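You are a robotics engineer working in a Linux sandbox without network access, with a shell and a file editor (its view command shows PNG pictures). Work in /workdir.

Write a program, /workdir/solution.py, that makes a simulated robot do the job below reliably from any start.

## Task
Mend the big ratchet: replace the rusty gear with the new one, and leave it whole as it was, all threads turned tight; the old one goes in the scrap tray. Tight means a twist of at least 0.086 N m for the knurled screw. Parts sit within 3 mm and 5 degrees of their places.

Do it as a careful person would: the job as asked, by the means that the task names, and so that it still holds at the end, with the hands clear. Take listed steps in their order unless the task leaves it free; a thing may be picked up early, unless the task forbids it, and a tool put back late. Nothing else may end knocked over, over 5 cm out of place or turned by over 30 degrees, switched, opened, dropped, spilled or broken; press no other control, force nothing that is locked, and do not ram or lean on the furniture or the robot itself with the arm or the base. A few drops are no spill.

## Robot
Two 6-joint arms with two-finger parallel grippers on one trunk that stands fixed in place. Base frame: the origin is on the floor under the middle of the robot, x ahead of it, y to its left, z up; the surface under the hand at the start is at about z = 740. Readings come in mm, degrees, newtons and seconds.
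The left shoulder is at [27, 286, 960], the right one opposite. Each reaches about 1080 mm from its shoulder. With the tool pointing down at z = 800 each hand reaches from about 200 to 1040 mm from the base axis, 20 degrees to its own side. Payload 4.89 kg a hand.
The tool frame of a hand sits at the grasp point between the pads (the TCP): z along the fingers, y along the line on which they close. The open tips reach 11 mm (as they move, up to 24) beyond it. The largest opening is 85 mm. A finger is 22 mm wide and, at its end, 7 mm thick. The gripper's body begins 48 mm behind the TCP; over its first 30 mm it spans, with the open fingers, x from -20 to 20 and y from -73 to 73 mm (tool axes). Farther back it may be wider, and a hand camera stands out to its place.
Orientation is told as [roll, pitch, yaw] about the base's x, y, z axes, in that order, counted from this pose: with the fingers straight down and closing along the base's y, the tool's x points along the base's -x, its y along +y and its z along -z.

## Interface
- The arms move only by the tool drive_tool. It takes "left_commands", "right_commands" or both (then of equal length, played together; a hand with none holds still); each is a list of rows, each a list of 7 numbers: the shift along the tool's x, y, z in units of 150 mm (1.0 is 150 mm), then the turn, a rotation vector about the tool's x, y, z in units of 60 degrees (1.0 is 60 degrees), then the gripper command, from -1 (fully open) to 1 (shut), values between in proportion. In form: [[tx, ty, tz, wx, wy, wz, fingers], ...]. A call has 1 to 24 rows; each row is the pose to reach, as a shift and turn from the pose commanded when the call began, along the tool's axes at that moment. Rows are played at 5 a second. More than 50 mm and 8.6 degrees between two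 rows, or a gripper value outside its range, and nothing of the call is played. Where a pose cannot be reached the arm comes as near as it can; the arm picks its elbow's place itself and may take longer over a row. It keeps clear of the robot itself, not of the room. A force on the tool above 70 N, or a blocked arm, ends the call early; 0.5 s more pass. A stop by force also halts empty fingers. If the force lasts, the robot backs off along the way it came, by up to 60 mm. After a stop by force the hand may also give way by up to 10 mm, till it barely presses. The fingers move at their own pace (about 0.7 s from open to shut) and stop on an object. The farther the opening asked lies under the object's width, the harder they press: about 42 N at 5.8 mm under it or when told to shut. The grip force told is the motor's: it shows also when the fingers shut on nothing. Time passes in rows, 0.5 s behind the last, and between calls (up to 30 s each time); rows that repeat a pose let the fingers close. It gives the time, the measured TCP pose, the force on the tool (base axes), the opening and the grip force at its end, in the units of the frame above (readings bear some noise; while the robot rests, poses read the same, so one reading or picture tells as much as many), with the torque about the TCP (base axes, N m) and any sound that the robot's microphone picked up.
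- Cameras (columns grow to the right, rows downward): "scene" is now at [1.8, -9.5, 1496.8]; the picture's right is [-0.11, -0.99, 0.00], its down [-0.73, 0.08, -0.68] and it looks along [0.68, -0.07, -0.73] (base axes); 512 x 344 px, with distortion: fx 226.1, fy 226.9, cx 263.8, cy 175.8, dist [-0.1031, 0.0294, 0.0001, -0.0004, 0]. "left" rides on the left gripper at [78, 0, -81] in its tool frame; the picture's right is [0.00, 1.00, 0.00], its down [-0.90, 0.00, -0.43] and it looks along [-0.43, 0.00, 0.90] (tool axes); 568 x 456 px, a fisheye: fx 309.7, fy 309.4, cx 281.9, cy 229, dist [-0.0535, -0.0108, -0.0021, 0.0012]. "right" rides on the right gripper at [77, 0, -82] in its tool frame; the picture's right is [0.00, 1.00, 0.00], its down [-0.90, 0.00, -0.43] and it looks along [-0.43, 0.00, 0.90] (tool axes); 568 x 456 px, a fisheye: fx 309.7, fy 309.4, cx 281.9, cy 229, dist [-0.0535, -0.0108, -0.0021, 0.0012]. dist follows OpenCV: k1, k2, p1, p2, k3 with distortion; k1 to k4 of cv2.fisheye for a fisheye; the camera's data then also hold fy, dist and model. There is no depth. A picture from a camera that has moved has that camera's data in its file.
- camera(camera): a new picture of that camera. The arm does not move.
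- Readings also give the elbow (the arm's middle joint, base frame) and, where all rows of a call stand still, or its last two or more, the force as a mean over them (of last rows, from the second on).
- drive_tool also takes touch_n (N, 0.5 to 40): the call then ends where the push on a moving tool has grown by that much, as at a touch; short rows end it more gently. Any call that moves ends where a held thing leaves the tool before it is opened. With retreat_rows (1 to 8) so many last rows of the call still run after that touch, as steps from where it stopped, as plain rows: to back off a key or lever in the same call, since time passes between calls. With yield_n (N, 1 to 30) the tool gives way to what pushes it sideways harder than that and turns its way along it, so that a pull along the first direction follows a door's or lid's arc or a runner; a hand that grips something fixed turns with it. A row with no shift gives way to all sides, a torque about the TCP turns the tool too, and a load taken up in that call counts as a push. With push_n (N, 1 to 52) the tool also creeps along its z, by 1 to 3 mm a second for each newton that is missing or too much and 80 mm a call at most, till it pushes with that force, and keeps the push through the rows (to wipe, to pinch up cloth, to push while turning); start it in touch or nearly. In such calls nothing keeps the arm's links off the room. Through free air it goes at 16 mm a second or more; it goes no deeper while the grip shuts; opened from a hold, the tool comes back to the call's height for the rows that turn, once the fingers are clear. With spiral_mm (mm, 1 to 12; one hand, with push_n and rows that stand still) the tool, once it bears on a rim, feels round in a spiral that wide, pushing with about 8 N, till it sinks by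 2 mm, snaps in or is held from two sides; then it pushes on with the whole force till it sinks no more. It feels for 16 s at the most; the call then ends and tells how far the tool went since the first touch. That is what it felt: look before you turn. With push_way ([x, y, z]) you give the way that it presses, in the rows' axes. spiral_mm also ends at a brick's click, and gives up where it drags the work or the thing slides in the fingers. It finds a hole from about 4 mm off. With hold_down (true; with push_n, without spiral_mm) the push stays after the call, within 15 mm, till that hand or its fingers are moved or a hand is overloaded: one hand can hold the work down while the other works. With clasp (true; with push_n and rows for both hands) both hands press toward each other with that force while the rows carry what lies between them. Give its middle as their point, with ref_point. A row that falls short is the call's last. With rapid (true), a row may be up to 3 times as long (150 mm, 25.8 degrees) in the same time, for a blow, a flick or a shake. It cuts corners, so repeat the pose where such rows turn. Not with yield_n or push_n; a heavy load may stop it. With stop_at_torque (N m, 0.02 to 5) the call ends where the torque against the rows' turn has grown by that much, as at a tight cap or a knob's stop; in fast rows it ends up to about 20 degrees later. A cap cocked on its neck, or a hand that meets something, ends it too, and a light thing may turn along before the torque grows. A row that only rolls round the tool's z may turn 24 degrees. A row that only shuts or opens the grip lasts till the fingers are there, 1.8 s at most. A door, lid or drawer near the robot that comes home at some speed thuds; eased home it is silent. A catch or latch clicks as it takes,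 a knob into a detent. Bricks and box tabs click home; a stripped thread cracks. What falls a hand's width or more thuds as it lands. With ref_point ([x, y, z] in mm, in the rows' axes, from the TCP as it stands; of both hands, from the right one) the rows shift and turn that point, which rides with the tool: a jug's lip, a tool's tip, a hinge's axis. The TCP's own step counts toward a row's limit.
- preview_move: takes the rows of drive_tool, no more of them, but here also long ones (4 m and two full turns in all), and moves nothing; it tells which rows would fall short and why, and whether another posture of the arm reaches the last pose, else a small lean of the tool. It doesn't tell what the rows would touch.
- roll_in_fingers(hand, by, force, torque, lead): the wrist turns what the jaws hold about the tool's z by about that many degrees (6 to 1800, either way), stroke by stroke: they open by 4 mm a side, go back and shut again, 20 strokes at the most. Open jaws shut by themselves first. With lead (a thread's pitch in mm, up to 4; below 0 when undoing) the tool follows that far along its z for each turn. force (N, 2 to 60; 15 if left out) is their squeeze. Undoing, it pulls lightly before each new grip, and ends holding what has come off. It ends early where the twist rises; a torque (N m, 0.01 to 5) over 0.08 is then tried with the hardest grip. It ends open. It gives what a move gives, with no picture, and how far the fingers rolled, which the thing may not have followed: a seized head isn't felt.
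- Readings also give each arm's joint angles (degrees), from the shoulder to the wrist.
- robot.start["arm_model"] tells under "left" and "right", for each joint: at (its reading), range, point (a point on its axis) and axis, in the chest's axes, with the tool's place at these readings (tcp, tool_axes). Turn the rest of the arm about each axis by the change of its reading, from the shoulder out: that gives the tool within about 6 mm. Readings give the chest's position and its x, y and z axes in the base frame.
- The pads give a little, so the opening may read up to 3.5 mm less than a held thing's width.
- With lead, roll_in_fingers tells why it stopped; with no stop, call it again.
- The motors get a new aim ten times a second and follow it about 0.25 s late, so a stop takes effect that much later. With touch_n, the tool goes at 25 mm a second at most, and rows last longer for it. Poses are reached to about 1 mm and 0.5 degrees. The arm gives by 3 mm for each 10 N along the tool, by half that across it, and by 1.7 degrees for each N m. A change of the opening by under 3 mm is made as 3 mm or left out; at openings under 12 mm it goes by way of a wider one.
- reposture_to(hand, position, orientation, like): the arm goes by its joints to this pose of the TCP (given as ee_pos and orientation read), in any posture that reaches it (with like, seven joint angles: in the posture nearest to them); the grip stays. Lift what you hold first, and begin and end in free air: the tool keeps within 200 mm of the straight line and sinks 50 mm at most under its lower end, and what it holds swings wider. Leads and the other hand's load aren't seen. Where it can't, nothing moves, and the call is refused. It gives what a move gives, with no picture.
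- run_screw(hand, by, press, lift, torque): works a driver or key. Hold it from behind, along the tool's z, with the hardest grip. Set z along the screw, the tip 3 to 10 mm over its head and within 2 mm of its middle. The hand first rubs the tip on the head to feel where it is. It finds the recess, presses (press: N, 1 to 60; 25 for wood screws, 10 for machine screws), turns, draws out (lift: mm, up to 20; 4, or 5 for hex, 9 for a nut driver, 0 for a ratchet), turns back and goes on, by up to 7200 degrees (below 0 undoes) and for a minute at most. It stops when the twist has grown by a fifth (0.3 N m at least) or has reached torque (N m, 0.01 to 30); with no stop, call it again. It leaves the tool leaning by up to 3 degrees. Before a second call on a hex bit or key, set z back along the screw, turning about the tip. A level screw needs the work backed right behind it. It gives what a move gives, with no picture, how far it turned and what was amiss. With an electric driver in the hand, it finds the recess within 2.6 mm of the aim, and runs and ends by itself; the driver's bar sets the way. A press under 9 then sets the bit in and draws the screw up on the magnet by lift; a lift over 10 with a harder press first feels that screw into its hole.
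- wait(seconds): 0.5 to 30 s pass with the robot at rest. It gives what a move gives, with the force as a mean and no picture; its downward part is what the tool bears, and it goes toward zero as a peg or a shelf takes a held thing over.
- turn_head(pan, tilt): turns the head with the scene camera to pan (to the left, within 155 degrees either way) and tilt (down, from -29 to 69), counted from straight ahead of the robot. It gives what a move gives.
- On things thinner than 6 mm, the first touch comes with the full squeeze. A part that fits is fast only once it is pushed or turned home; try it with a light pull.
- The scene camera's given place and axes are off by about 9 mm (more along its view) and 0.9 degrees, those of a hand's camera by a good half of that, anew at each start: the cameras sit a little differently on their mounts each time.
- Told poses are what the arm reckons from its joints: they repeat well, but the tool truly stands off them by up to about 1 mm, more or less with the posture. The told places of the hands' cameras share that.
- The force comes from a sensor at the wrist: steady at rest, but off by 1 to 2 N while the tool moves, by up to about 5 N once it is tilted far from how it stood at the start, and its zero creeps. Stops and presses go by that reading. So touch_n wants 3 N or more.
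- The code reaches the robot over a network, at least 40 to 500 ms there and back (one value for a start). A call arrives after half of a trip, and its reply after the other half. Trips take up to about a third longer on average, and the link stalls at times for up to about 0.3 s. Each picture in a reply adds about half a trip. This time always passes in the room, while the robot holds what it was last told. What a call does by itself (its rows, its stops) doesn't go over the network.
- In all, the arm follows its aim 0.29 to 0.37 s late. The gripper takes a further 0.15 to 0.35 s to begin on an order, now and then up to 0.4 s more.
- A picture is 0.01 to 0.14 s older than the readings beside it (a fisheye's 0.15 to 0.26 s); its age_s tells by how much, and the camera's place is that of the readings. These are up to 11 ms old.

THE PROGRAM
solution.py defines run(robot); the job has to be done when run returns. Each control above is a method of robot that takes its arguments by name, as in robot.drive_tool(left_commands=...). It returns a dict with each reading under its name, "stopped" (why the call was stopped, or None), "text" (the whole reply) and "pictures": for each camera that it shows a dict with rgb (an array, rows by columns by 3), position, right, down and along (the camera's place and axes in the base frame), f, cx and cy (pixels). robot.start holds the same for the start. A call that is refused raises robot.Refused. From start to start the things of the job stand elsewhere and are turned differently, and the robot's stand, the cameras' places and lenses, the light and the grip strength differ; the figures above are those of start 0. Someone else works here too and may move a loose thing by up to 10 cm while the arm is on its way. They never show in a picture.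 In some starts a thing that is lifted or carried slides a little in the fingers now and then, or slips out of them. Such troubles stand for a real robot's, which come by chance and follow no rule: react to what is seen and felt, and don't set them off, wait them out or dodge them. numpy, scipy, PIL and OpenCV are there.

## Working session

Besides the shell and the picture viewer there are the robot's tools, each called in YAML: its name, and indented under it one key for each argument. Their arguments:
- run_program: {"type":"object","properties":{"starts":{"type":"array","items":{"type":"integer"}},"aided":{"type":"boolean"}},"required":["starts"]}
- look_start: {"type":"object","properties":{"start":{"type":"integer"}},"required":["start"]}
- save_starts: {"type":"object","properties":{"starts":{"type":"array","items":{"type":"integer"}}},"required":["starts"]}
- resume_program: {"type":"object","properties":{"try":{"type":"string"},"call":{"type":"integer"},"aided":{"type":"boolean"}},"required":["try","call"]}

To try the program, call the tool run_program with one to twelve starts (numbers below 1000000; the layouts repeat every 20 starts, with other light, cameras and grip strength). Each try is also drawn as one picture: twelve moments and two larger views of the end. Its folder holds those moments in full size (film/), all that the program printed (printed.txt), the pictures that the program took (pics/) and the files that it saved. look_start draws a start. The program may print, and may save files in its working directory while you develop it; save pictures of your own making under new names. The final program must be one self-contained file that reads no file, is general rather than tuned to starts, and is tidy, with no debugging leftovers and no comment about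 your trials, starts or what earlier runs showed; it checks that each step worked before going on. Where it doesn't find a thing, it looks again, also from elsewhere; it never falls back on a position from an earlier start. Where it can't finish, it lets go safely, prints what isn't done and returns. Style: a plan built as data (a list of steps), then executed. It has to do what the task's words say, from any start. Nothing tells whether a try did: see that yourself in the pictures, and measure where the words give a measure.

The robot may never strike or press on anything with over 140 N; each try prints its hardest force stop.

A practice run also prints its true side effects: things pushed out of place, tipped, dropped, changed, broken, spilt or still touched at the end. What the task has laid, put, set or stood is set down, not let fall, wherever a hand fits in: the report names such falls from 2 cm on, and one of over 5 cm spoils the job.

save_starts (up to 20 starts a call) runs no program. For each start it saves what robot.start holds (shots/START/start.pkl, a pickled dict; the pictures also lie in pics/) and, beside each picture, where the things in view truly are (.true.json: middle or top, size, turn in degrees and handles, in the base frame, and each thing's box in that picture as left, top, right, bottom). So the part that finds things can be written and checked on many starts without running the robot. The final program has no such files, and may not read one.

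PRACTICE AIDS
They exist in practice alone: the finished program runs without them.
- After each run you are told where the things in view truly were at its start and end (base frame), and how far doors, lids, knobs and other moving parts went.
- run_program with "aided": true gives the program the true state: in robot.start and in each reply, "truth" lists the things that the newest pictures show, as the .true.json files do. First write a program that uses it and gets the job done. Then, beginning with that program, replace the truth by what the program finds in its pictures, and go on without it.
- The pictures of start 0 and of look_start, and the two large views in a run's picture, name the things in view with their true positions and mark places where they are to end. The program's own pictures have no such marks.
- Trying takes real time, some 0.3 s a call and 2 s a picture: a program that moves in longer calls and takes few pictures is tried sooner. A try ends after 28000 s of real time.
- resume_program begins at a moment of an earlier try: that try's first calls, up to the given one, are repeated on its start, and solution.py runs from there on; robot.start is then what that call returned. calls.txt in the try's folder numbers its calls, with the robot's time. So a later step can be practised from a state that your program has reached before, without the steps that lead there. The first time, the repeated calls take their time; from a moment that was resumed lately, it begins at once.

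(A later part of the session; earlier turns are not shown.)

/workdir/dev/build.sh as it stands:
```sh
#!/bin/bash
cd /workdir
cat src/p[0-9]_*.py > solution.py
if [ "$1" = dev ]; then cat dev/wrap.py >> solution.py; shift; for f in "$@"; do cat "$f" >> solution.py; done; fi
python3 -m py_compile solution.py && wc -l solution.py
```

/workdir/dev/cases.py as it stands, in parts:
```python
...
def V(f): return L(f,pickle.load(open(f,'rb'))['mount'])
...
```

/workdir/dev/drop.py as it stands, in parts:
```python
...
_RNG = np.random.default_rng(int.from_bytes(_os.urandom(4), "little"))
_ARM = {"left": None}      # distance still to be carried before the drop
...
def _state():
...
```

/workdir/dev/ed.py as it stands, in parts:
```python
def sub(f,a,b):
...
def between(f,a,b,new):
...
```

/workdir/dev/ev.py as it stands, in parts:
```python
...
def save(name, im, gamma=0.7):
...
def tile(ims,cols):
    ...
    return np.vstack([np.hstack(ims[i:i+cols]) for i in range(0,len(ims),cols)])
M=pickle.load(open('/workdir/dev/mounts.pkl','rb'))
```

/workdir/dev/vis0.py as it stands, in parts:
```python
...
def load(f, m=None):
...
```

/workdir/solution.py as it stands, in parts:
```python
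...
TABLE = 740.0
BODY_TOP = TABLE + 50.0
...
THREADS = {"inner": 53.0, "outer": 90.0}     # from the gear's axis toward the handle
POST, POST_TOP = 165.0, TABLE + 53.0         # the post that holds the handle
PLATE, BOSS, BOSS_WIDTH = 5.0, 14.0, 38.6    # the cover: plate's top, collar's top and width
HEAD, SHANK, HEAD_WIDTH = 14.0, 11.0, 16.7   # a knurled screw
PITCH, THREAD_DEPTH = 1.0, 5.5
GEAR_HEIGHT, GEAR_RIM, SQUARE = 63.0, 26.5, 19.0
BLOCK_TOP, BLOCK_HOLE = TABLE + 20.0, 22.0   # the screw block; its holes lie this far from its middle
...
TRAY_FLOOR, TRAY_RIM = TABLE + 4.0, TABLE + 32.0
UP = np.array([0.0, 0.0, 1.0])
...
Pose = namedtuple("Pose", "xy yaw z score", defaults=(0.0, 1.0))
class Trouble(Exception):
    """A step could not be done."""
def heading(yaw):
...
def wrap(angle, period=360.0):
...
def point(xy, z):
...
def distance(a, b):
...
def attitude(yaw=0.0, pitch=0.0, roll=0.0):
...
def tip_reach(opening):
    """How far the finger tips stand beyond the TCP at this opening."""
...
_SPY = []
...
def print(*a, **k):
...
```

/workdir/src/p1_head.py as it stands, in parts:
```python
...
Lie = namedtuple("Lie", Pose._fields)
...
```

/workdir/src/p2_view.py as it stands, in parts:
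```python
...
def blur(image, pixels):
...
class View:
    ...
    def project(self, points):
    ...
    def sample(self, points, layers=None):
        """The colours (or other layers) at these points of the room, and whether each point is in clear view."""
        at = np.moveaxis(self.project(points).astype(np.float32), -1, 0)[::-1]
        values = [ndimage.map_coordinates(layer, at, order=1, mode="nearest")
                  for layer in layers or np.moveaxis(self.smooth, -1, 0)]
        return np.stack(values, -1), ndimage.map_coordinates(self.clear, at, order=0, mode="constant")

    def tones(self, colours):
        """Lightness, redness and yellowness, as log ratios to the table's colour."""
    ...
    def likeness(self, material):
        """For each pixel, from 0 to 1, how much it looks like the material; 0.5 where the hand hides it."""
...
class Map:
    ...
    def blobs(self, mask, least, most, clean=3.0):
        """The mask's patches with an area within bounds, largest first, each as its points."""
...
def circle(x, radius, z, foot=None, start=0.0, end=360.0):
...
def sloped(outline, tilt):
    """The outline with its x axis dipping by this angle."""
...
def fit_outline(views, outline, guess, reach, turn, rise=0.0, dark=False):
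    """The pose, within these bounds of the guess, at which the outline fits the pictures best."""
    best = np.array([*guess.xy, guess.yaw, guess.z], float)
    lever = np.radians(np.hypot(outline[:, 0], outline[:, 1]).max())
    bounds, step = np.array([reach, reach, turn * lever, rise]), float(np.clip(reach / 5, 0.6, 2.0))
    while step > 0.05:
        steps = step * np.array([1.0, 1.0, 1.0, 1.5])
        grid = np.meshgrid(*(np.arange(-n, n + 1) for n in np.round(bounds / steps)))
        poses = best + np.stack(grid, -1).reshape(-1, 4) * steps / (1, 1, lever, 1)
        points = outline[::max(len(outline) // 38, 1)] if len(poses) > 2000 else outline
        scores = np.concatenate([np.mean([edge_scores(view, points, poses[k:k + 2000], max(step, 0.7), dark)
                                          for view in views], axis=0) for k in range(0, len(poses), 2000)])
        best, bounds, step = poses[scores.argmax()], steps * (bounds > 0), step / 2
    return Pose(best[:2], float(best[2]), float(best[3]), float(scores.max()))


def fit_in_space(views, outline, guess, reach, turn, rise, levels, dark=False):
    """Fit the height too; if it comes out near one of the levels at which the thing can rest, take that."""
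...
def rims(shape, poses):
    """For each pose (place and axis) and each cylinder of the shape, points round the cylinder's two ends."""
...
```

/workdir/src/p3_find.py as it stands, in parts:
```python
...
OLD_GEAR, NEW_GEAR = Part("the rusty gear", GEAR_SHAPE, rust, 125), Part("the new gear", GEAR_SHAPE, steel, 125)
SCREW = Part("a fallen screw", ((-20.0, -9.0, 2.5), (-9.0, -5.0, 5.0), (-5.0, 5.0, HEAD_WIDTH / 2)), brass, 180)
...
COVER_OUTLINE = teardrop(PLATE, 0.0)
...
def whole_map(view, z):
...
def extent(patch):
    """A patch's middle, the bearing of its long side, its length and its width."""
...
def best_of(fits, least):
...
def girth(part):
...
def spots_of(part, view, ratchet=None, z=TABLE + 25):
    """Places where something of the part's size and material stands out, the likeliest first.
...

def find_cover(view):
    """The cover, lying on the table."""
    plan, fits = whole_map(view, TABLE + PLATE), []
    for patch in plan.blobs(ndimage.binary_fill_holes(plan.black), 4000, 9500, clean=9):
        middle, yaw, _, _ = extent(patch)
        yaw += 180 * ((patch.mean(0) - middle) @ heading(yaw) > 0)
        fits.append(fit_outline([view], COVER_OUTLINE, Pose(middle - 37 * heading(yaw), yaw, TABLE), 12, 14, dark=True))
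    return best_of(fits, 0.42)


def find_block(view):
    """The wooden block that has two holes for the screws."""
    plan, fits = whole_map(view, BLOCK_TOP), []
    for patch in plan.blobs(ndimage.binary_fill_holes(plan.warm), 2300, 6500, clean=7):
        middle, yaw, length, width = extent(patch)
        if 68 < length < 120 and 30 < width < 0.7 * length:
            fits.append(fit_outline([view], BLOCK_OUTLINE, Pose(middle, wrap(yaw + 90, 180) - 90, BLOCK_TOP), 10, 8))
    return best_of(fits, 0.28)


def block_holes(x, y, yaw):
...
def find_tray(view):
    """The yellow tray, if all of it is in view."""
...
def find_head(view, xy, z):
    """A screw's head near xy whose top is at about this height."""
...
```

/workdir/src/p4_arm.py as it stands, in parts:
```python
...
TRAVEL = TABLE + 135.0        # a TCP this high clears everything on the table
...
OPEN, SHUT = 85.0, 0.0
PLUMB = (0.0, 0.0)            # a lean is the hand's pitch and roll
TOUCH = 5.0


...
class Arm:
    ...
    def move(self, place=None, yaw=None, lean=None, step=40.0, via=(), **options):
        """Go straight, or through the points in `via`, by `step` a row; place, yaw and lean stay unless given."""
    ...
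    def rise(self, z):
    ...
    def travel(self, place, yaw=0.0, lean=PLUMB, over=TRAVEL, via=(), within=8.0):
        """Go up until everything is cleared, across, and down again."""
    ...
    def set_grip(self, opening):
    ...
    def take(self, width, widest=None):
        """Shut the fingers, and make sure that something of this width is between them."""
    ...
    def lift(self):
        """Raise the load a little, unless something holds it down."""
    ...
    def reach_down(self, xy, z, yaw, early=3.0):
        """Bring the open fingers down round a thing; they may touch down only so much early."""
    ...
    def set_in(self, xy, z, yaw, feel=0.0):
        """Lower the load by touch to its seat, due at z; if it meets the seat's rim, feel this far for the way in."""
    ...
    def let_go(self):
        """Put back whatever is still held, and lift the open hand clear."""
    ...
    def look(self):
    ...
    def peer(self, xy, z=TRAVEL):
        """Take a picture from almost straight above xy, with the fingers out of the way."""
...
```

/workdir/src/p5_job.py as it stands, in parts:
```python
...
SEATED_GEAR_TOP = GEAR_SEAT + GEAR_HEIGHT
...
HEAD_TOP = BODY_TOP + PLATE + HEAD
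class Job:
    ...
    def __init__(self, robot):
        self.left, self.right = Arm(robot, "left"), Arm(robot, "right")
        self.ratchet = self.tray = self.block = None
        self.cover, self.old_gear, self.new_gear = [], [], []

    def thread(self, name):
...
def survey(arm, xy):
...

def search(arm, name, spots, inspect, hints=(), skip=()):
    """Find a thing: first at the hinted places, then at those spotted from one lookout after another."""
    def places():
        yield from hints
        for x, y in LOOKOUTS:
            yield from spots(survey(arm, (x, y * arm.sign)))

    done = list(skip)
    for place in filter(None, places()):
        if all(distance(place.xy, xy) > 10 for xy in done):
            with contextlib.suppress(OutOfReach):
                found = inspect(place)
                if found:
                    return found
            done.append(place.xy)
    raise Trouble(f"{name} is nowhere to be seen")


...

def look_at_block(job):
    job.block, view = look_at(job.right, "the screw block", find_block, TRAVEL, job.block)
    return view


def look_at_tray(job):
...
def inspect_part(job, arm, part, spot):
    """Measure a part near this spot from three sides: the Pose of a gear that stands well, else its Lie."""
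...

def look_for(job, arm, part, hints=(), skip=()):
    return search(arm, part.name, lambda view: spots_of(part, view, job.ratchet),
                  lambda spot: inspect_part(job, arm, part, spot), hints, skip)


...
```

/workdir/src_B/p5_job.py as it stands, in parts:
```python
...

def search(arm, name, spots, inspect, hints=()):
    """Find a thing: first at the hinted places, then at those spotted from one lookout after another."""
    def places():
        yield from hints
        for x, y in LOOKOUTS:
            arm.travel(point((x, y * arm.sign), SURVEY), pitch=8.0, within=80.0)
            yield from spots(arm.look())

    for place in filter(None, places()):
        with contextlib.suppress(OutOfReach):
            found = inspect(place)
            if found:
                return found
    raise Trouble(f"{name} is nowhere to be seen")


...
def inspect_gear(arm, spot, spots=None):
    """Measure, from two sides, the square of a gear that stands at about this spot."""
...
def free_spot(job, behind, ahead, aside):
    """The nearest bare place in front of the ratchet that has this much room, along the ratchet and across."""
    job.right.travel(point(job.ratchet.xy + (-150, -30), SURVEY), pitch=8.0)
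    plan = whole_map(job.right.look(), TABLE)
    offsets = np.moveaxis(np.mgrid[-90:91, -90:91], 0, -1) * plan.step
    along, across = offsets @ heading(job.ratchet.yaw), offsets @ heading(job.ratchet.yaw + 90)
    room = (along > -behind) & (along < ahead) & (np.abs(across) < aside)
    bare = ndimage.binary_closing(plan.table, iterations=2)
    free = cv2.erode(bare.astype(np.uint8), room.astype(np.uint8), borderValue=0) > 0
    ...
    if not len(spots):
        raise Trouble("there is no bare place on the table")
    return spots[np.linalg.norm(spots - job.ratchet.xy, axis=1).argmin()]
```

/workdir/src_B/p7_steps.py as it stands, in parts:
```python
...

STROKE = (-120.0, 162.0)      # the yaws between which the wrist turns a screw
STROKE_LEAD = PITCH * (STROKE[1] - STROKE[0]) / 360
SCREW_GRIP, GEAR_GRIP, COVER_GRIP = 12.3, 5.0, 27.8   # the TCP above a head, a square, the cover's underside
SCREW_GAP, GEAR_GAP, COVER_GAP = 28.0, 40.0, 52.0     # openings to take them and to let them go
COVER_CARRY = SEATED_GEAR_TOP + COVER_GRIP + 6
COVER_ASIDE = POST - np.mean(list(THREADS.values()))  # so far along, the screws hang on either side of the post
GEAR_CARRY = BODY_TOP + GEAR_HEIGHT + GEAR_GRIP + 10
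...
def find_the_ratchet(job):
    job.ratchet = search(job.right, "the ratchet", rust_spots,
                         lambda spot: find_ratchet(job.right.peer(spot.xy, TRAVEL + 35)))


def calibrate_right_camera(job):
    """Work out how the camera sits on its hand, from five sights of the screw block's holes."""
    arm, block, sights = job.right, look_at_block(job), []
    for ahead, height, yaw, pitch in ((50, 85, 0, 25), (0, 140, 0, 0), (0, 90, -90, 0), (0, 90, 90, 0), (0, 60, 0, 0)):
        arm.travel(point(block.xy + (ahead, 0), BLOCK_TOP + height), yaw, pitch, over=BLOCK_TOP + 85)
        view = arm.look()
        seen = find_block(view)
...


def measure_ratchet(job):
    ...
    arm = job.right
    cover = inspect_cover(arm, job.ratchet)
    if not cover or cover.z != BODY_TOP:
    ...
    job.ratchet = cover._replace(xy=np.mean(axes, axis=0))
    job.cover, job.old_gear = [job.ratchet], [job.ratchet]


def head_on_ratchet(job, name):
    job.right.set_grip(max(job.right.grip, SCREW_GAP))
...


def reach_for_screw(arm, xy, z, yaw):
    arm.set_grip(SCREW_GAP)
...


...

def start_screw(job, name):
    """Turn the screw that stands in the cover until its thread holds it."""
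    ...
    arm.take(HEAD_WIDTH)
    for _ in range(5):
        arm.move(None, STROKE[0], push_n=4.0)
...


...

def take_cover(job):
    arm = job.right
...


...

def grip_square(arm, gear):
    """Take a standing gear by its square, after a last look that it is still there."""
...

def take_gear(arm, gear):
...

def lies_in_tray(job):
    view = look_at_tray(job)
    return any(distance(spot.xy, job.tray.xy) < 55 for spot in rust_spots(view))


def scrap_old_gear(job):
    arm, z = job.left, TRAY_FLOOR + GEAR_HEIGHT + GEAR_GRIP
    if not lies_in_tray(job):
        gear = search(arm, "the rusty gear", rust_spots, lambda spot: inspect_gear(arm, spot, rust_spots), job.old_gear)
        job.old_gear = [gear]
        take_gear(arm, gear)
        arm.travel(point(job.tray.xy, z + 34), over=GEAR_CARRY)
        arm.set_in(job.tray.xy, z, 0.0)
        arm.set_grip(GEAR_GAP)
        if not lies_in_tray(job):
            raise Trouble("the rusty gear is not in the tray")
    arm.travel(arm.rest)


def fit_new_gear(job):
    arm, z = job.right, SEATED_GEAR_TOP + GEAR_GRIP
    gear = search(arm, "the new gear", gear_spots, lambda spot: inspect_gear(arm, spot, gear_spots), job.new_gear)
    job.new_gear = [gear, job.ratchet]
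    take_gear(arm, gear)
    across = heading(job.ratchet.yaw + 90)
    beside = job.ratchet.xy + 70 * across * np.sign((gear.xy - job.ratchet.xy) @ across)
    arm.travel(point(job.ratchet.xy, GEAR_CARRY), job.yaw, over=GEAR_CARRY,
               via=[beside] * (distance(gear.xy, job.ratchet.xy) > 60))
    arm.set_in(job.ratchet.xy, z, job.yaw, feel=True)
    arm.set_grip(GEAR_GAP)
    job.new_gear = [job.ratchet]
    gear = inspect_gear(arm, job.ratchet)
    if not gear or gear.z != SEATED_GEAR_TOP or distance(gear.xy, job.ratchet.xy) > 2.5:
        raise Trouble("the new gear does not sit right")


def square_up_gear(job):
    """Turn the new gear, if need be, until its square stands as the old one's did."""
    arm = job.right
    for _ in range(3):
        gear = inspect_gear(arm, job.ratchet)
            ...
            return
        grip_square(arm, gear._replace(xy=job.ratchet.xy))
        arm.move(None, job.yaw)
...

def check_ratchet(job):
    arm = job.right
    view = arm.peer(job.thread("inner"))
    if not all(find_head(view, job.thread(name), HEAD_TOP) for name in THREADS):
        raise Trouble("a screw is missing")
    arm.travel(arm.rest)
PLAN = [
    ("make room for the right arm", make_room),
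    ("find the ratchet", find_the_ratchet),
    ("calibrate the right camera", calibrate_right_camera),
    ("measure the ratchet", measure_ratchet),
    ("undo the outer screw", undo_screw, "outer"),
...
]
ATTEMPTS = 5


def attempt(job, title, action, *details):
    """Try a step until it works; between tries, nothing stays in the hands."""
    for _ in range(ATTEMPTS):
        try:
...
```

View /workdir/pics/m.png

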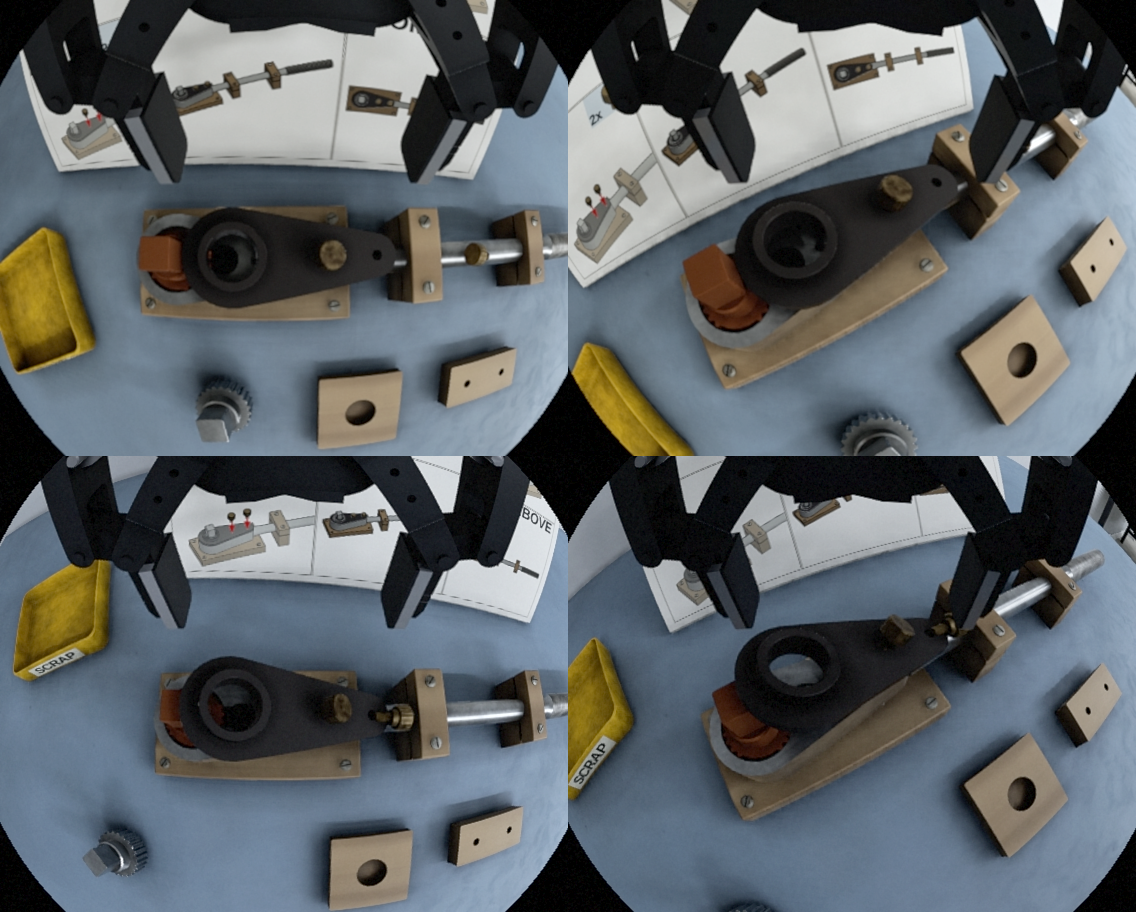

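```bash
cd /workdir && cat > src/p6_rescue.py <<'E'


# ---------------------------------------------------------------------------- parts that have fallen

LAID = -90.0        # the bearing of a lying part's top end at which the leaning hand gets at it
BITE = 6.0          # how far past a part's axis the finger tips go
ROUNDS = 8


def axis_of(lie):
    return point(np.sin(np.radians(lie.tilt)) * heading(lie.yaw), np.cos(np.radians(lie.tilt)))


def surface_of(part, lie):
    return rims(part.shape, np.array([[*lie.xy, lie.z, *axis_of(lie)]])).reshape(-1, 3)


def clearing(job, lie):
    """The nearest place to a fallen part that is bare enough for the hand to lean both ways."""
    plan = whole_map(survey(job.right, (480.0, job.ratchet.xy[1] - 60)), TABLE)
    bare = ndimage.binary_closing(plan.table, iterations=2) | (np.linalg.norm(plan.xy - lie.xy, axis=-1) < 60)
    free = ndimage.minimum_filter(bare, (int(110 / plan.step), int(300 / plan.step)), mode="constant")
    places = plan.xy[free & (plan.xy[..., 0] > 380) & (plan.xy[..., 0] < job.ratchet.xy[0] - 120)]
    if not len(places):
        raise Trouble("there is no bare place on the table")
    return places[np.linalg.norm(places - lie.xy, axis=1).argmin()]


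def pick_up(arm, part, lie, pitch=0.0):
    """Take a fallen part across its axis or, where the fingers find no room, another way round.

    Give the part's thickest place in the tool's frame.
    """
    origin, surface = point(lie.xy, lie.z), surface_of(part, lie)
    hold = origin + (20.0 if part is not SCREW and lie.tilt < 60 else 0.0) * axis_of(lie)     # a steep gear by its hub
    for yaw in [lie.yaw] if pitch else wrap(lie.yaw + np.array([0, 90, 40, -40]), 180):
        axes = attitude(yaw, pitch)
        across = (surface[(surface - hold) @ axes[:, 2] < BITE] - hold) @ axes[:, 1]
        tips = hold + BITE * axes[:, 2] + (across.min() + across.max()) / 2 * axes[:, 1]
        tips[2] = max(tips[2], TABLE + 1.5 + 11 * np.sin(np.radians(pitch)))
        tcp = tips - tip_reach(np.ptp(across)) * axes[:, 2]
        try:
            arm.set_grip(min(np.ptp(across) + 13, OPEN))
            arm.travel(point(tcp, max(tcp[2] + 30, TABLE + 80)), yaw, (pitch, 0.0))
            arm.reach_down(tcp[:2], tcp[2], yaw)
            arm.take(min(girth(part), SQUARE), np.ptp(across) + 2)
            held = (origin - arm.pos) @ arm.axes
            arm.lift()
            return held
        except Trouble:
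            arm.let_go()
    raise Trouble(f"{part.name} cannot be taken where it lies")


def put_down(arm, part, held, place, tilt, yaw, pitch=0.0, feel=0.0):
    """Set the held part down with its lowest point at this place; it then leans by `tilt`."""
    height = -surface_of(part, Lie((0, 0), 0.0, 0.0, 1.0, tilt))[:, 2].min()
    tcp = place + height * UP - attitude(yaw, pitch) @ held
    arm.travel(tcp + 30 * UP, yaw, (pitch, 0.0), over=TRAVEL + 20)
    arm.set_in(tcp[:2], tcp[2], yaw, feel)
    arm.set_grip(min(arm.opening + 12, OPEN))
    arm.rise(TRAVEL)


def right_part(job, part, lie):
    """Bring a fallen part a step nearer to standing; give the spot where it then is.

    A lying part is first laid out on a bare place. From there the hand takes it leaning one way
    and stands it up leaning the other way: a gear on that place, a screw in the screw block.
    """
    arm, lie = job.right, lie._replace(yaw=LAID) if lie.tilt > 150 else lie
    place, steep = point(clearing(job, lie), TABLE), lie.tilt < 35
    if not steep and (distance(place, lie.xy) > 25 or abs(wrap(lie.yaw - LAID)) > 25):
        held = pick_up(arm, part, lie)
        put_down(arm, part, held, place, lie.tilt, np.clip(wrap(LAID + arm.yaw - lie.yaw), *STROKE))
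        return Pose(place[:2], 0.0)
    into_block = part is SCREW and lie.tilt < 125
    if into_block:
        place = next(hole for hole, head in block_contents(job) if not head) - 8 * UP
    held = pick_up(arm, part, lie, 0.0 if steep else min(0.6 * lie.tilt, 62.0))
    upright = arm.lean[0] - lie.tilt * np.cos(np.radians(arm.yaw - lie.yaw))
    pitch = max(upright, -42.0)
    put_down(arm, part, held, place, pitch - upright, 0.0 if into_block else LAID, pitch, 5.0 * into_block)
    return Pose(place[:2], 0.0)


def block_contents(job):
    """For each hole of the screw block: its place, and the head of the screw that stands in it, if any."""
    view = look_at_block(job)
    return [(hole, find_head(view, hole[:2], BLOCK_TOP + HEAD)) for hole in block_holes(*job.block.xy, job.block.yaw)]


def heads_in_cover(job):
    """For each thread's name, the head of the screw that stands in that hole of the cover, if any."""
    holes = {name: job.cover.xy + along * heading(job.cover.yaw) for name, along in THREADS.items()}
    job.right.rise(TRAVEL)
    job.right.set_grip(OPEN)
    view = job.right.peer(np.mean(list(holes.values()), axis=0))
    return {name: find_head(view, xy, job.cover.z + PLATE + HEAD + 2) for name, xy in holes.items()}


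def gather_screws(job):
    """Stand every screw that has left the cover in the screw block."""
    standing, hints = [head for head in heads_in_cover(job).values() if head], []
    for _ in range(ROUNDS):
        parked = [head for _, head in block_contents(job) if head] if len(standing) < len(THREADS) else []
        if len(standing + parked) >= len(THREADS):
            return
        hints = [right_part(job, SCREW, look_for(job, job.right, SCREW, hints, standing + parked))]
    raise Trouble("a fallen screw does not come to stand")


def standing_new_gear(job):
    """Find the new gear, and stand it up if it has fallen over."""
    for _ in range(ROUNDS):
        gear = look_for(job, job.right, NEW_GEAR, job.new_gear)
        if isinstance(gear, Pose):
            return gear
        job.new_gear = [right_part(job, NEW_GEAR, gear)]
    raise Trouble("the new gear does not come to stand")
E
cat > /tmp/e3.py <<'E'
import sys; sys.path.insert(0,'/workdir/dev')
from ed import *
between('p3_find.py','def find_cover','def find_block','''def find_cover(view, ratchet):
    """The cover: on the table, or anywhere along the ratchet, flat or propped up by the gear."""
    plan, fits = whole_map(view, TABLE + PLATE), []
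    for patch in plan.blobs(ndimage.binary_fill_holes(plan.black), 4000, 9500, clean=9):
        middle, yaw, _, _ = extent(patch)
        yaw += 180 * ((patch.mean(0) - middle) @ heading(yaw) > 0)
        guess = Pose(middle - 37 * heading(yaw), yaw, TABLE)
        fits.append(best_of([fit_outline([view], COVER_OUTLINE, guess, 12, 14, dark=True)], 0.42))
    for along, tilt in [(along, 0) for along in range(0, 121, 20)] + [(35, 8), (30, 16), (15, 16), (15, 22)]:
        guess = Pose(ratchet.xy + along * heading(ratchet.yaw), ratchet.yaw, BODY_TOP + 0.08 * tilt ** 2, tilt=tilt)
        fits.append(fit_outline([view], COVER_OUTLINE, guess, 10, 20, dark=True))
    return best_of(fits, 0.26)


''')
sub('p2_view.py','''    best = np.array([*guess.xy, guess.yaw, guess.z], float)
''','''    best, outline = np.array([*guess.xy, guess.yaw, guess.z], float), sloped(outline, guess.tilt)
''')
sub('p2_view.py','float(best[3]), float(scores.max()))','float(best[3]), float(scores.max()), guess.tilt)')
sub('p4_arm.py','''TOUCH = 5.0
''','''STROKE = (-120.0, 162.0)      # the yaws between which the wrist turns
TOUCH = 5.0
''')
sub('p5_job.py','''        self.ratchet = self.tray = self.block = None
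        self.cover, self.old_gear, self.new_gear = [], [], []
''','''        self.ratchet = self.cover = self.tray = self.block = None
        self.old_gear, self.new_gear, self.cover_is_aside = [], [], False
''')
sub('p5_job.py','inspect, hints=(), skip=()):\n    """Find a thing: first','inspect, hints=()):\n    """Find a thing: first')
sub('p5_job.py','done = list(skip)','done = []')
between('p5_job.py','def look_for',None,'''def look_for(job, arm, part, hints=(), others=()):
    """Find and measure a part that is none of the others."""
    def inspect(spot):
        found = inspect_part(job, arm, part, spot)
        return found if found and all(distance(found.xy, other.xy) > 10 for other in others) else None

    return search(arm, part.name, lambda view: spots_of(part, view, job.ratchet), inspect, hints)


def inspect_cover(job, spot):
    """Measure, from two heights, the cover that lies at or near this spot."""
    arm = job.right
    arm.rise(TRAVEL)
    arm.set_grip(OPEN)
    views = [arm.peer(spot.xy + THREADS["inner"] * heading(spot.yaw))]
    cover = best_of([fit_outline(views, COVER_OUTLINE, spot, 10, 20, dark=True)], 0.45) or find_cover(views[0], job.ratchet)
    if not cover:
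        return None
    middle = cover.xy + THREADS["inner"] * heading(cover.yaw)
    arm.travel(point(middle, cover.z + 70), wrap(cover.yaw + 90, 180), over=TRAVEL - 15)
    views.append(arm.look())
    return best_of([fit_in_space(views, COVER_OUTLINE, cover, 5, 2, 15, (spot.z, TABLE, BODY_TOP), dark=True)], 0.26)


def look_at_cover(job):
    job.cover = search(job.right, "the cover", lambda view: [find_cover(view, job.ratchet)],
                       lambda spot: inspect_cover(job, spot), [job.cover])
    return job.cover
''')
f='p7_steps.py'
sub(f,'STROKE = (-120.0, 162.0)      # the yaws between which the wrist turns a screw\n','')
sub(f,'"the ratchet", rust_spots,','"the ratchet", lambda view: spots_of(OLD_GEAR, view),')
sub(f,'''    arm, block, sights = job.right, look_at_block(job), []
''','''    look_at_block(job)
    arm, block, sights = job.right, job.block, []
''')
sub(f,'yaw, pitch, over=BLOCK_TOP + 85)','yaw, (pitch, 0.0), over=BLOCK_TOP + 85)')
sub(f,'inspect_cover(arm, job.ratchet)','inspect_cover(job, job.ratchet)')
sub(f,'job.cover, job.old_gear = [job.ratchet], [job.ratchet]','job.cover, job.old_gear = job.ratchet, [job.ratchet]')
between(f,'def head_on_ratchet','def reach_for_screw','')
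between(f,'def start_screw','    for _ in range(5):','''def fetch_screw(job, xy, z):
    """Bring a screw that has left the cover back to its hole at xy, and keep hold of it."""
    arm = job.right
    gather_screws(job)
    head = best_of([head for _, head in block_contents(job)], 0.0)
    if not head:
        raise Trouble("there is no screw in the block")
    reach_for_screw(arm, head.xy, head.z + SCREW_GRIP, job.yaw)
    arm.take(HEAD_WIDTH)
    arm.lift()
    arm.travel(point(xy, z + 30), job.yaw)
    arm.move(point(xy, z + 30), STROKE[1])
    arm.set_in(xy, z + 0.5, STROKE[1], feel=3.0)


def start_screw(job, name):
    """Turn the screw that stands in the cover until its thread holds it."""
    arm, xy, z = job.right, job.thread(name), HEAD_TOP + THREAD_DEPTH + SCREW_GRIP
    if heads_in_cover(job)[name]:
        reach_for_screw(arm, xy, z - 2, STROKE[1])
        arm.take(HEAD_WIDTH)
    else:
        fetch_screw(job, xy, z)
''')
between(f,'def take_cover','def grip_square','''def carry_cover(job, place, feel=0.0):
    """Take the cover by its collar, lay it down at this place and give its pose as it then lies."""
    arm, cover = job.right, look_at_cover(job)
    yaw, z = job.yaw + wrap(cover.yaw - job.ratchet.yaw), place.z + COVER_GRIP
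    lean = (0.0, cover.tilt * np.sin(np.radians(job.yaw - job.ratchet.yaw)))
    tcp = point(cover.xy, cover.z) - COVER_GRIP * attitude(yaw, *lean)[:, 2]
    arm.set_grip(COVER_GAP)
    arm.move(point(tcp, arm.pos[2]), yaw, lean)
    arm.reach_down(tcp[:2], tcp[2], yaw, early=10.0)
    arm.take(BOSS_WIDTH)
    job.cover_is_aside = False
    arm.lift()
    arm.travel(point(place.xy, COVER_CARRY if feel else z + 14), job.yaw, over=COVER_CARRY)
    arm.set_in(place.xy, z, job.yaw, feel)
    arm.set_grip(COVER_GAP)
    job.cover = place
    return look_at_cover(job)


def take_off_cover(job):
    """Lift the cover, with the screws standing in it, and lay it across the body's end and the handle's post."""
    place = Pose(job.ratchet.xy + COVER_ASIDE * heading(job.ratchet.yaw), job.ratchet.yaw, (BODY_TOP + POST_TOP) / 2)
    job.cover_is_aside = distance(carry_cover(job, place).xy, job.ratchet.xy) > 58
    if not job.cover_is_aside:
        raise Trouble("the cover is not clear of the gear")
    attempt(job, "gather the screws", gather_screws, tries=3)     # one that is hidden now is fetched later


def put_on_cover(job):
    """Put the cover back; after a mishap, lay it aside first, so that its seat is seen to be clear."""
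    if not job.cover_is_aside:
        take_off_cover(job)
    cover = carry_cover(job, job.ratchet, feel=3.0)
    if cover.z != BODY_TOP or distance(cover.xy, job.ratchet.xy) > 2.0 \\
            or distance(cover.xy + THREADS["outer"] * heading(cover.yaw), job.thread("outer")) > 2.0:
        raise Trouble("the cover does not sit right")


''')
between(f,'def lies_in_tray','def square_up_gear','''def lies_in_tray(job):
    offsets = [spot.xy - job.tray.xy for spot in spots_of(OLD_GEAR, look_at_tray(job))]
    return any(abs(way @ heading(job.tray.yaw)) < 62 and abs(way @ heading(job.tray.yaw + 90)) < 52 for way in offsets)


def scrap_old_gear(job):
    arm, z = job.left, TRAY_FLOOR + GEAR_HEIGHT + GEAR_GRIP
    if not lies_in_tray(job):
        gear = look_for(job, arm, OLD_GEAR, job.old_gear)
        job.old_gear = [gear]
        if isinstance(gear, Pose):
            take_gear(arm, gear)
            arm.travel(point(job.tray.xy, z + 34), over=GEAR_CARRY)
            arm.set_in(job.tray.xy, z, 0.0)
            arm.set_grip(GEAR_GAP)
        else:
            held = pick_up(arm, OLD_GEAR, gear)
            put_down(arm, OLD_GEAR, held, point(job.tray.xy, TRAY_FLOOR), gear.tilt, arm.yaw)
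        if not lies_in_tray(job):
            raise Trouble("the rusty gear is not in the tray")
    arm.travel(arm.rest)


def seated_gear(job):
    gear = inspect_part(job, job.right, NEW_GEAR, job.ratchet)
    if not isinstance(gear, Pose) or distance(gear.xy, job.ratchet.xy) > 2.5:
        raise Trouble("the new gear does not sit right")
    return gear._replace(xy=job.ratchet.xy)


def fit_new_gear(job):
    arm, gear = job.right, standing_new_gear(job)
    job.new_gear = [gear, job.ratchet]
    take_gear(arm, gear)
    across = heading(job.ratchet.yaw + 90)
    beside = job.ratchet.xy + 70 * across * np.sign((gear.xy - job.ratchet.xy) @ across)
    arm.travel(point(job.ratchet.xy, GEAR_CARRY), job.yaw, over=GEAR_CARRY,
               via=[beside] * (distance(gear.xy, job.ratchet.xy) > 60))
    arm.set_in(job.ratchet.xy, SEATED_GEAR_TOP + GEAR_GRIP, job.yaw, feel=3.0)
    arm.set_grip(GEAR_GAP)
    job.new_gear = [job.ratchet]
    seated_gear(job)


''')
sub(f,'''        gear = inspect_gear(arm, job.ratchet)
        if not gear:
            break
''','''        gear = seated_gear(job)
''')
sub(f,'grip_square(arm, gear._replace(xy=job.ratchet.xy))','grip_square(arm, gear)')
between(f,'def check_ratchet','\n\nPLAN','''def check_ratchet(job):
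    if not all(heads_in_cover(job).values()):
        raise Trouble("a screw is missing")
    job.right.travel(job.right.rest)
''')
sub(f,'ATTEMPTS = 5\n','')
sub(f,'def attempt(job, title, action, *details):','def attempt(job, title, action, *details, tries=6):')
sub(f,'range(ATTEMPTS)','range(tries)')
E
python3 /tmp/e3.py; cat > dev/x3.py <<'E'

# deliberate drop in one chosen carry, then the whole job goes on
_PLAN0 = list(PLAN)
def _arm(kind):
    lo, hi, w = dict(off=(15, 125, BOSS_WIDTH), on=(15, 125, BOSS_WIDTH), old=(25, 200, SQUARE), new=(20, 200, SQUARE))[kind]
    def go(job):
        _ARM["todo"], _ARM["width"] = _RNG.uniform(lo, hi), w
        print("arming", kind, round(_ARM["todo"]))
    return ("arm", go)
_KINDS = globals().get("_KINDS") or ["off", "old", "new"]
PLAN[:] = []
for _s in _PLAN0:
    for _k, _t in (("off", "take off"), ("old", "put the rusty"), ("new", "fit the new"), ("on", "put on")):
        if _s[0].startswith(_t) and _k in _KINDS: PLAN.append(_arm(_k))
    PLAN.append(_s)
_fp = fit_part
def fit_part(views, part, xy, reach):
    p = _fp(views, part, xy, reach)
    _SPY[0].log.write("      fit_part %s: %.1f %.1f %.1f yaw %.0f tilt %.0f score %.2f | %s\n" % (part.name, *p.xy, p.z, p.yaw, p.tilt, p.score, _state()))
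    return p
E
dev/build.sh dev dev/drop.py dev/x3.py; python3 -m pyflakes solution.py 2>/dev/null | head
```

```text
1300 solution.py
```

```bash
cd /workdir && dev/build.sh dev
```

```text
1250 solution.py
```

run_program:
  starts: [65,72]
  aided: true

```text
start 65: the program ran to its end; ended at 929 s after 479 calls; force stops 0; side effects: none; picture: runs/024_start65/film.png
truly, at the start (base frame, mm): new gear middle [711.0, -86.0, 771.0], turned 60.0 degrees; ratchet cover middle [630.0, -27.0, 797.0], turned -90.0 degrees; knurled screw middle [630.0, -43.0, 796.0], turned -90.0 degrees; knurled screw middle [630.0, -80.0, 796.0], turned -90.0 degrees; rusty gear middle [630.0, 10.0, 794.0], turned -90.0 degrees; scrap top [691.0, 235.0, 744.0], turned -94.0 degrees; screw block middle [515.0, -240.0, 750.0], turned -90.0 degrees; scrap tray middle [691.0, 235.0, 756.0], turned -94.0 degrees; gear block middle [505.0, -120.0, 746.0], turned -90.0 degrees; leaflet middle [860.0, -102.0, 873.0], turned -91.0 degrees
truly, at the end (base frame, mm): new gear middle [340.0, 88.0, 772.0], turned 17.0 degrees; ratchet cover middle [630.0, -121.0, 800.0], turned -90.0 degrees; knurled screw middle [630.0, -136.0, 800.0], turned 3.0 degrees; knurled screw middle [630.0, -173.0, 802.0], turned -66.0 degrees; rusty gear middle [630.0, 10.0, 795.0], turned -90.0 degrees; scrap top [691.0, 235.0, 744.0], turned -94.0 degrees; gear block middle [505.0, -120.0, 746.0], turned -90.0 degrees; scrap tray middle [691.0, 235.0, 756.0], turned -94.0 degrees; screw block middle [515.0, -240.0, 750.0], turned -90.0 degrees
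Trying to fit the new gear: something is in the way of the seat
Trying to fit the new gear: something is in the way of the seat
Trying to fit the new gear: something is in the way of the seat
Trying to fit the new gear: something is in the way of the seat
Trying to fit the new gear: something is in the way of the seat
Trying to fit the new gear: something is in the way of the seat
Not done: fit the new gear; put on the cover; start the inner screw; start the outer screw; tighten the outer screw; tighten the inner screw; square up the new gear; look the ratchet over
calls 479

start 72: the program ran to its end; ended at 712 s after 434 calls; force stops 0; side effects: none; picture: runs/024_start72/film.png
truly, at the start (base frame, mm): new gear middle [512.0, -26.0, 771.0], turned -171.0 degrees; ratchet cover middle [730.0, -27.0, 797.0], turned -90.0 degrees; knurled screw middle [730.0, -43.0, 796.0], turned -90.0 degrees; knurled screw middle [730.0, -80.0, 796.0], turned -90.0 degrees; rusty gear middle [730.0, 10.0, 794.0], turned -90.0 degrees; scrap top [745.0, 234.0, 744.0], turned -53.0 degrees; screw block middle [615.0, -240.0, 750.0], turned -90.0 degrees; gear block middle [605.0, -120.0, 746.0], turned -90.0 degrees; scrap tray middle [745.0, 234.0, 756.0], turned -53.0 degrees; leaflet middle [896.0, -120.0, 873.0], turned -89.0 degrees
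truly, at the end (base frame, mm): new gear middle [663.0, 11.0, 771.0], turned -180.0 degrees; ratchet cover middle [730.0, -28.0, 797.0], turned -89.0 degrees; knurled screw middle [730.0, -43.0, 796.0], turned -163.0 degrees; knurled screw middle [730.0, -80.0, 796.0], turned 10.0 degrees; rusty gear middle [730.0, 10.0, 795.0], turned -90.0 degrees; scrap top [745.0, 234.0, 744.0], turned -53.0 degrees; screw block middle [615.0, -240.0, 750.0], turned -90.0 degrees; scrap tray middle [745.0, 234.0, 756.0], turned -53.0 degrees; gear block middle [605.0, -120.0, 746.0], turned -90.0 degrees
Trying to fit the new gear: it slipped out of the fingers
The ratchet is mended, and the rusty gear is in the scrap tray.
calls 434
```

```bash
cd /workdir/dev && cat > t1.py <<'E'
from cases import *
fs=sorted(glob.glob('/workdir/runs/02[2-4]_*/v*.pkl')); ims=[]
for f in fs:
    d=pickle.load(open(f,'rb'))
    if 'lies_in_tray' in d['where'] and 'peer' in d['where']:
        v=V(f); t=find_tray(v); g=d['known']['rusty gear']
        if not t: continue
        sp=[s.xy-t.xy for s in spots_of(OLD_GEAR,v)]
        print(f[-20:],'in' if distance(g,t.xy)<60 else 'empty',[np.round(s) for s in sp])
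        if '024' in f: ims+=[v.rgb,np.dstack([v.likeness(rust)*255]*3)]
save('m.png',tile(ims[:4],2))
E
python3 t1.py; grep -n "scrap_old" ../runs/024_start72/log.txt | cut -c1-200
```

```text
022_start60/v173.pkl empty [array([  61., -182.])]
022_start60/v196.pkl in [array([-2., -0.])]
022_start61/v169.pkl empty [array([  32., -238.])]
022_start61/v192.pkl in [array([-0., -2.])]
022_start62/v179.pkl empty [array([ -97., -182.])]
022_start62/v202.pkl in [array([1., 3.])]
022_start63/v170.pkl empty [array([  32., -233.])]
022_start63/v193.pkl in [array([0., 0.])]
022_start64/v174.pkl empty [array([ -18., -184.])]
022_start64/v197.pkl in [array([1., 2.])]
022_start65/v177.pkl empty [array([ -67., -242.])]
022_start65/v201.pkl in [array([ 2., -2.]), array([2., 0.]), array([-46., -48.])]
022_start66/v181.pkl empty [array([ -11., -173.])]
022_start66/v205.pkl in [array([1., 2.]), array([-1., -0.]), array([-45., -48.]), array([-45.,  50.])]
022_start67/v172.pkl empty [array([  65., -208.])]
022_start67/v195.pkl in [array([1., 1.])]
022_start68/v176.pkl empty [array([  24., -235.])]
022_start68/v199.pkl in [array([0., 2.])]
022_start69/v173.pkl empty [array([  22., -254.])]
022_start69/v197.pkl in [array([-1.,  1.])]
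023_start60/v174.pkl empty [array([  60., -183.])]
023_start60/v198.pkl in [array([-1.,  0.])]
023_start61/v177.pkl empty [array([  31., -240.])]
023_start61/v201.pkl in [array([1., 2.])]
023_start63/v174.pkl empty [array([  34., -235.])]
023_start63/v198.pkl in [array([ 0., -2.])]
023_start65/v173.pkl empty [array([ -66., -241.])]
023_start65/v197.pkl in [array([-0., -0.]), array([-46.,  50.])]
023_start70/v171.pkl empty [array([ -27., -254.])]
023_start70/v195.pkl in [array([3., 2.]), array([-63., -20.])]
023_start71/v187.pkl empty [array([  -1., -204.])]
023_start71/v210.pkl in [array([-1., -2.]), array([-49., -46.])]
023_start72/v180.pkl empty []
023_start72/v204.pkl in [array([2., 3.]), array([-66.,  11.])]
023_start73/v180.pkl empty [array([   1., -228.])]
023_start73/v203.pkl in [array([-1., -0.]), array([-47., -48.])]
024_start65/v183.pkl empty [array([ -65., -242.]), array([-45.,  50.])]
024_start72/v184.pkl empty [array([-67.,  12.])]
190:176 286.9 scrap_old_gear>lies_in_tray>look_at_tray>look_at>survey l 7 p[590.7, 60.2, 1000.0] o[0.1, 7.5, 0.0] F[0.2, 0.3, 0.0] T0.01 op85.2/0.1 
191:178 287.9 scrap_old_gear>lies_in_tray>look_at_tray>look_at>survey l camera p[590.5, 59.9, 1000.0] o[0.2, 7.7, 0.0] F[0.6, 0.3, -0.6] T0.01 op85.2/0.0 
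192:179 289.4 scrap_old_gear>lies_in_tray>look_at_tray>look_at>survey l 3 p[689.9, 9.9, 999.8] o[0.2, 8.3, 0.0] F[-0.1, 0.4, -0.4] T0.03 op85.2/0.1 
193:181 290.5 scrap_old_gear>lies_in_tray>look_at_tray>look_at>survey l camera p[689.8, 10.2, 999.8] o[0.1, 8.2, 0.0] F[-0.5, 0.4, -0.4] T0.03 op85.2/0.1 
194:182 292.7 scrap_old_gear>lies_in_tray>look_at_tray>look_at>peer l 6 p[777.2, 227.2, 940.1] o[-0.1, 10.9, 0.0] F[0.6, 0.4, -0.3] T0.03 op85.2/0.1 
195:184 293.7 scrap_old_gear>lies_in_tray>look_at_tray>look_at>peer l camera p[777.4, 227.3, 940.2] o[0.0, 10.8, 0.0] F[0.2, 0.4, -0.2] T0.04 op85.2/0.0 
196:185 296.3 scrap_old_gear l 8 p[519.4, 429.7, 1001.1] o[0.0, -0.3, 0.0] F[-0.5, 0.2, 0.1] T-0.01 op85.2/0.1 
```

View /workdir/pics/m.png

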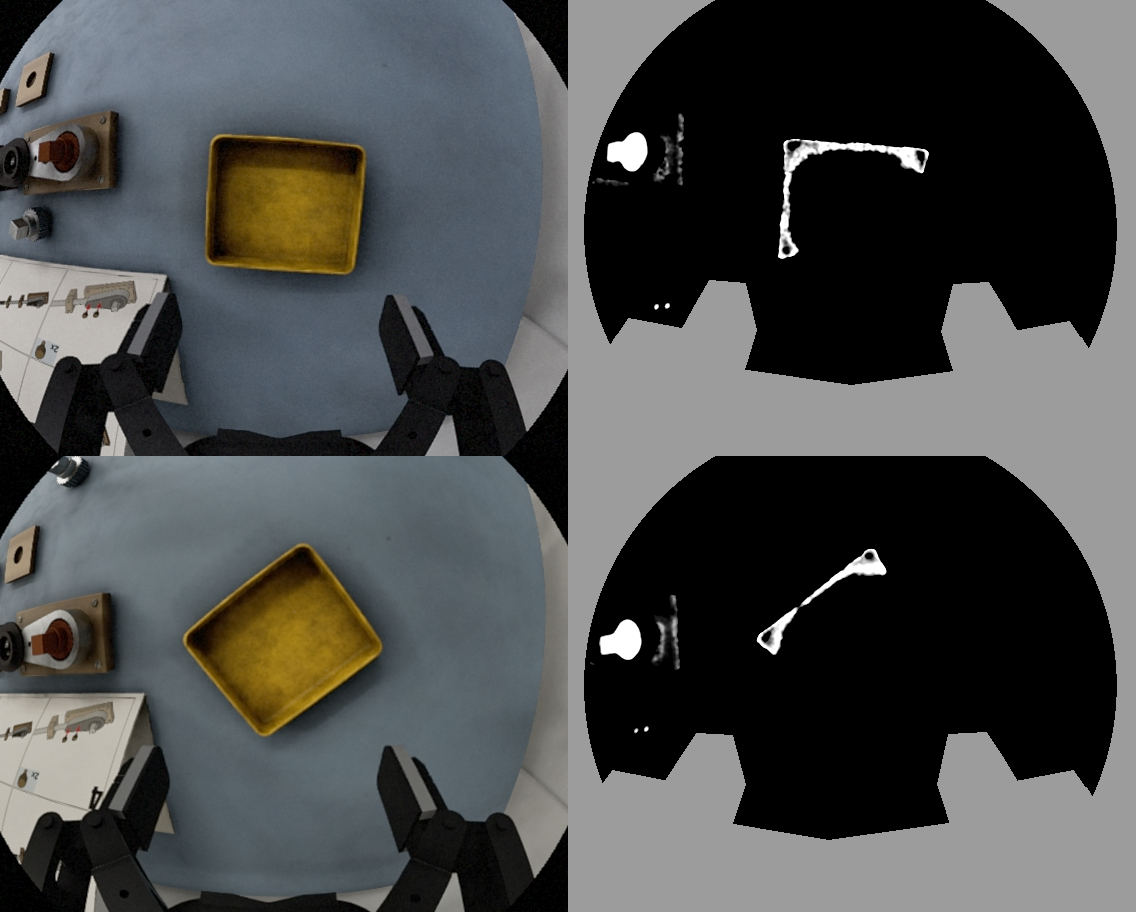

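```bash
cd /workdir/dev && cat > t2.py <<'E'
from cases import *
fs=sorted(glob.glob('/workdir/runs/02[1-4]_*/v*.pkl')); A=[];B=[]
for f in fs:
    d=pickle.load(open(f,'rb'))
    if 'lies_in_tray' in d['where'] and 'peer' in d['where']:
        v=V(f); t=find_tray(v); g=d['known']['rusty gear']
        if not t: continue
        l,r,y=v.tones(v.smooth); r=blur(r,1); y=blur(y,1); like=v.likeness(rust)>0.6
        R,C=np.indices(l.shape); c=v.project(np.array(g[:3])); near=np.hypot(C-c[0],R-c[1])<32
        c=v.project(point(t.xy,750)); tr=np.hypot(C-c[0],R-c[1])<110
        a=like&near&v.clear; b=like&~near&tr&v.clear
        A.append(np.c_[l[a],r[a],y[a]]); B.append(np.c_[l[b],r[b],y[b]])
        if '023' in f or '024' in f: print(f[-20:],a.sum(),np.percentile(A[-1],[10,50,90],axis=0).T.ravel() if a.any() else '',b.sum(),np.percentile(B[-1],[10,50,90],axis=0).T.ravel() if b.any() else '')
A=np.vstack(A);B=np.vstack(B)
im=np.full((500,1000,3),255,np.uint8)
for P,col in ((A[::3],(200,0,0)),(B,(0,0,255))):
    for l,r,y in P:
        cv2.circle(im,(int(r*250),int(400-y*250)),0,col); cv2.circle(im,(500+int((r-y)*200+100),int(-l*140+50)),0,col)
save('m.png',im,1)
E
python3 t2.py
```

```text
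023_start60/v174.pkl 1418 [-2.46 -1.77 -0.9   0.81  1.02  1.26  0.43  0.69  0.86] 686 [-2.82 -2.5  -2.26  0.68  0.78  0.85  0.52  0.83  1.01]
023_start60/v198.pkl 1435 [-2.35 -1.42 -1.06  0.89  0.97  1.2   0.68  0.89  1.07] 892 [-2.78 -2.52 -2.29  0.69  0.79  0.87  0.58  0.86  1.04]
023_start61/v177.pkl 1070 [-2.55 -2.09 -1.09  0.8   1.05  1.23  0.36  0.53  0.85] 1179 [-2.71 -2.48 -2.29  0.67  0.75  0.82  0.59  0.78  0.99]
023_start61/v201.pkl 1468 [-2.28 -1.77 -1.34  0.96  1.06  1.26  0.71  0.93  1.08] 1513 [-2.71 -2.51 -2.31  0.69  0.78  0.84  0.6   0.84  0.99]
023_start63/v174.pkl 1145 [-2.34 -1.83 -0.8   0.78  1.09  1.26  0.49  0.69  0.86] 681 [-2.65 -2.45 -2.27  0.71  0.79  0.86  0.65  0.88  1.02]
023_start63/v198.pkl 1551 [-2.21 -1.41 -0.96  0.9   1.    1.22  0.7   0.91  1.1 ] 1009 [-2.7  -2.41 -2.25  0.7   0.8   0.86  0.57  0.86  1.04]
023_start65/v173.pkl 1050 [-2.44 -2.   -1.17  0.84  1.09  1.25  0.28  0.45  0.81] 1806 [-2.52 -2.22 -2.01  0.68  0.79  0.87  0.51  0.78  0.99]
023_start65/v197.pkl 1550 [-2.11 -1.59 -1.19  0.98  1.07  1.28  0.62  0.9   1.07] 2418 [-2.54 -2.23 -1.98  0.68  0.78  0.88  0.49  0.74  1.  ]
023_start70/v171.pkl 1045 [-2.41 -2.05 -1.11  0.83  1.12  1.26  0.29  0.51  0.87] 1187 [-2.53 -2.28 -2.08  0.71  0.8   0.87  0.53  0.8   1.02]
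023_start70/v195.pkl 1532 [-2.2  -1.72 -1.25  0.97  1.09  1.28  0.66  0.92  1.11] 1351 [-2.6  -2.33 -2.12  0.71  0.81  0.88  0.53  0.82  1.01]
023_start71/v187.pkl 1448 [-2.4  -1.92 -0.85  0.83  1.09  1.27  0.32  0.57  0.8 ] 895 [-2.62 -2.34 -2.04  0.68  0.77  0.86  0.54  0.79  0.99]
023_start71/v210.pkl 1660 [-2.1  -1.36 -0.89  0.91  1.01  1.22  0.67  0.88  1.07] 1154 [-2.66 -2.31 -2.02  0.69  0.79  0.88  0.46  0.8   1.  ]
023_start72/v180.pkl 1106 [-2.22 -1.86 -0.82  0.83  1.14  1.27  0.31  0.51  0.84] 1356 [-2.38 -2.12 -1.93  0.71  0.82  0.89  0.47  0.8   1.03]
023_start72/v204.pkl 1641 [-1.93 -1.28 -0.87  0.94  1.04  1.25  0.64  0.98  1.1 ] 1708 [-2.37 -2.13 -1.9   0.7   0.82  0.88  0.51  0.78  1.03]
023_start73/v180.pkl 1190 [-2.36 -1.86 -0.85  0.82  1.1   1.3   0.32  0.57  0.87] 1060 [-2.49 -2.22 -1.98  0.7   0.79  0.88  0.54  0.8   1.01]
023_start73/v203.pkl 1514 [-1.99 -1.2  -0.83  0.9   0.98  1.21  0.75  0.92  1.12] 1193 [-2.53 -2.25 -2.02  0.7   0.81  0.91  0.51  0.81  1.03]
024_start65/v183.pkl 1059 [-2.39 -2.03 -1.2   0.83  1.08  1.23  0.28  0.44  0.82] 2016 [-2.48 -2.2  -1.94  0.69  0.78  0.86  0.51  0.76  0.98]
024_start72/v184.pkl 1101 [-2.24 -1.87 -0.83  0.83  1.15  1.28  0.31  0.53  0.82] 1337 [-2.43 -2.14 -1.93  0.7   0.82  0.9   0.46  0.79  1.03]
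```

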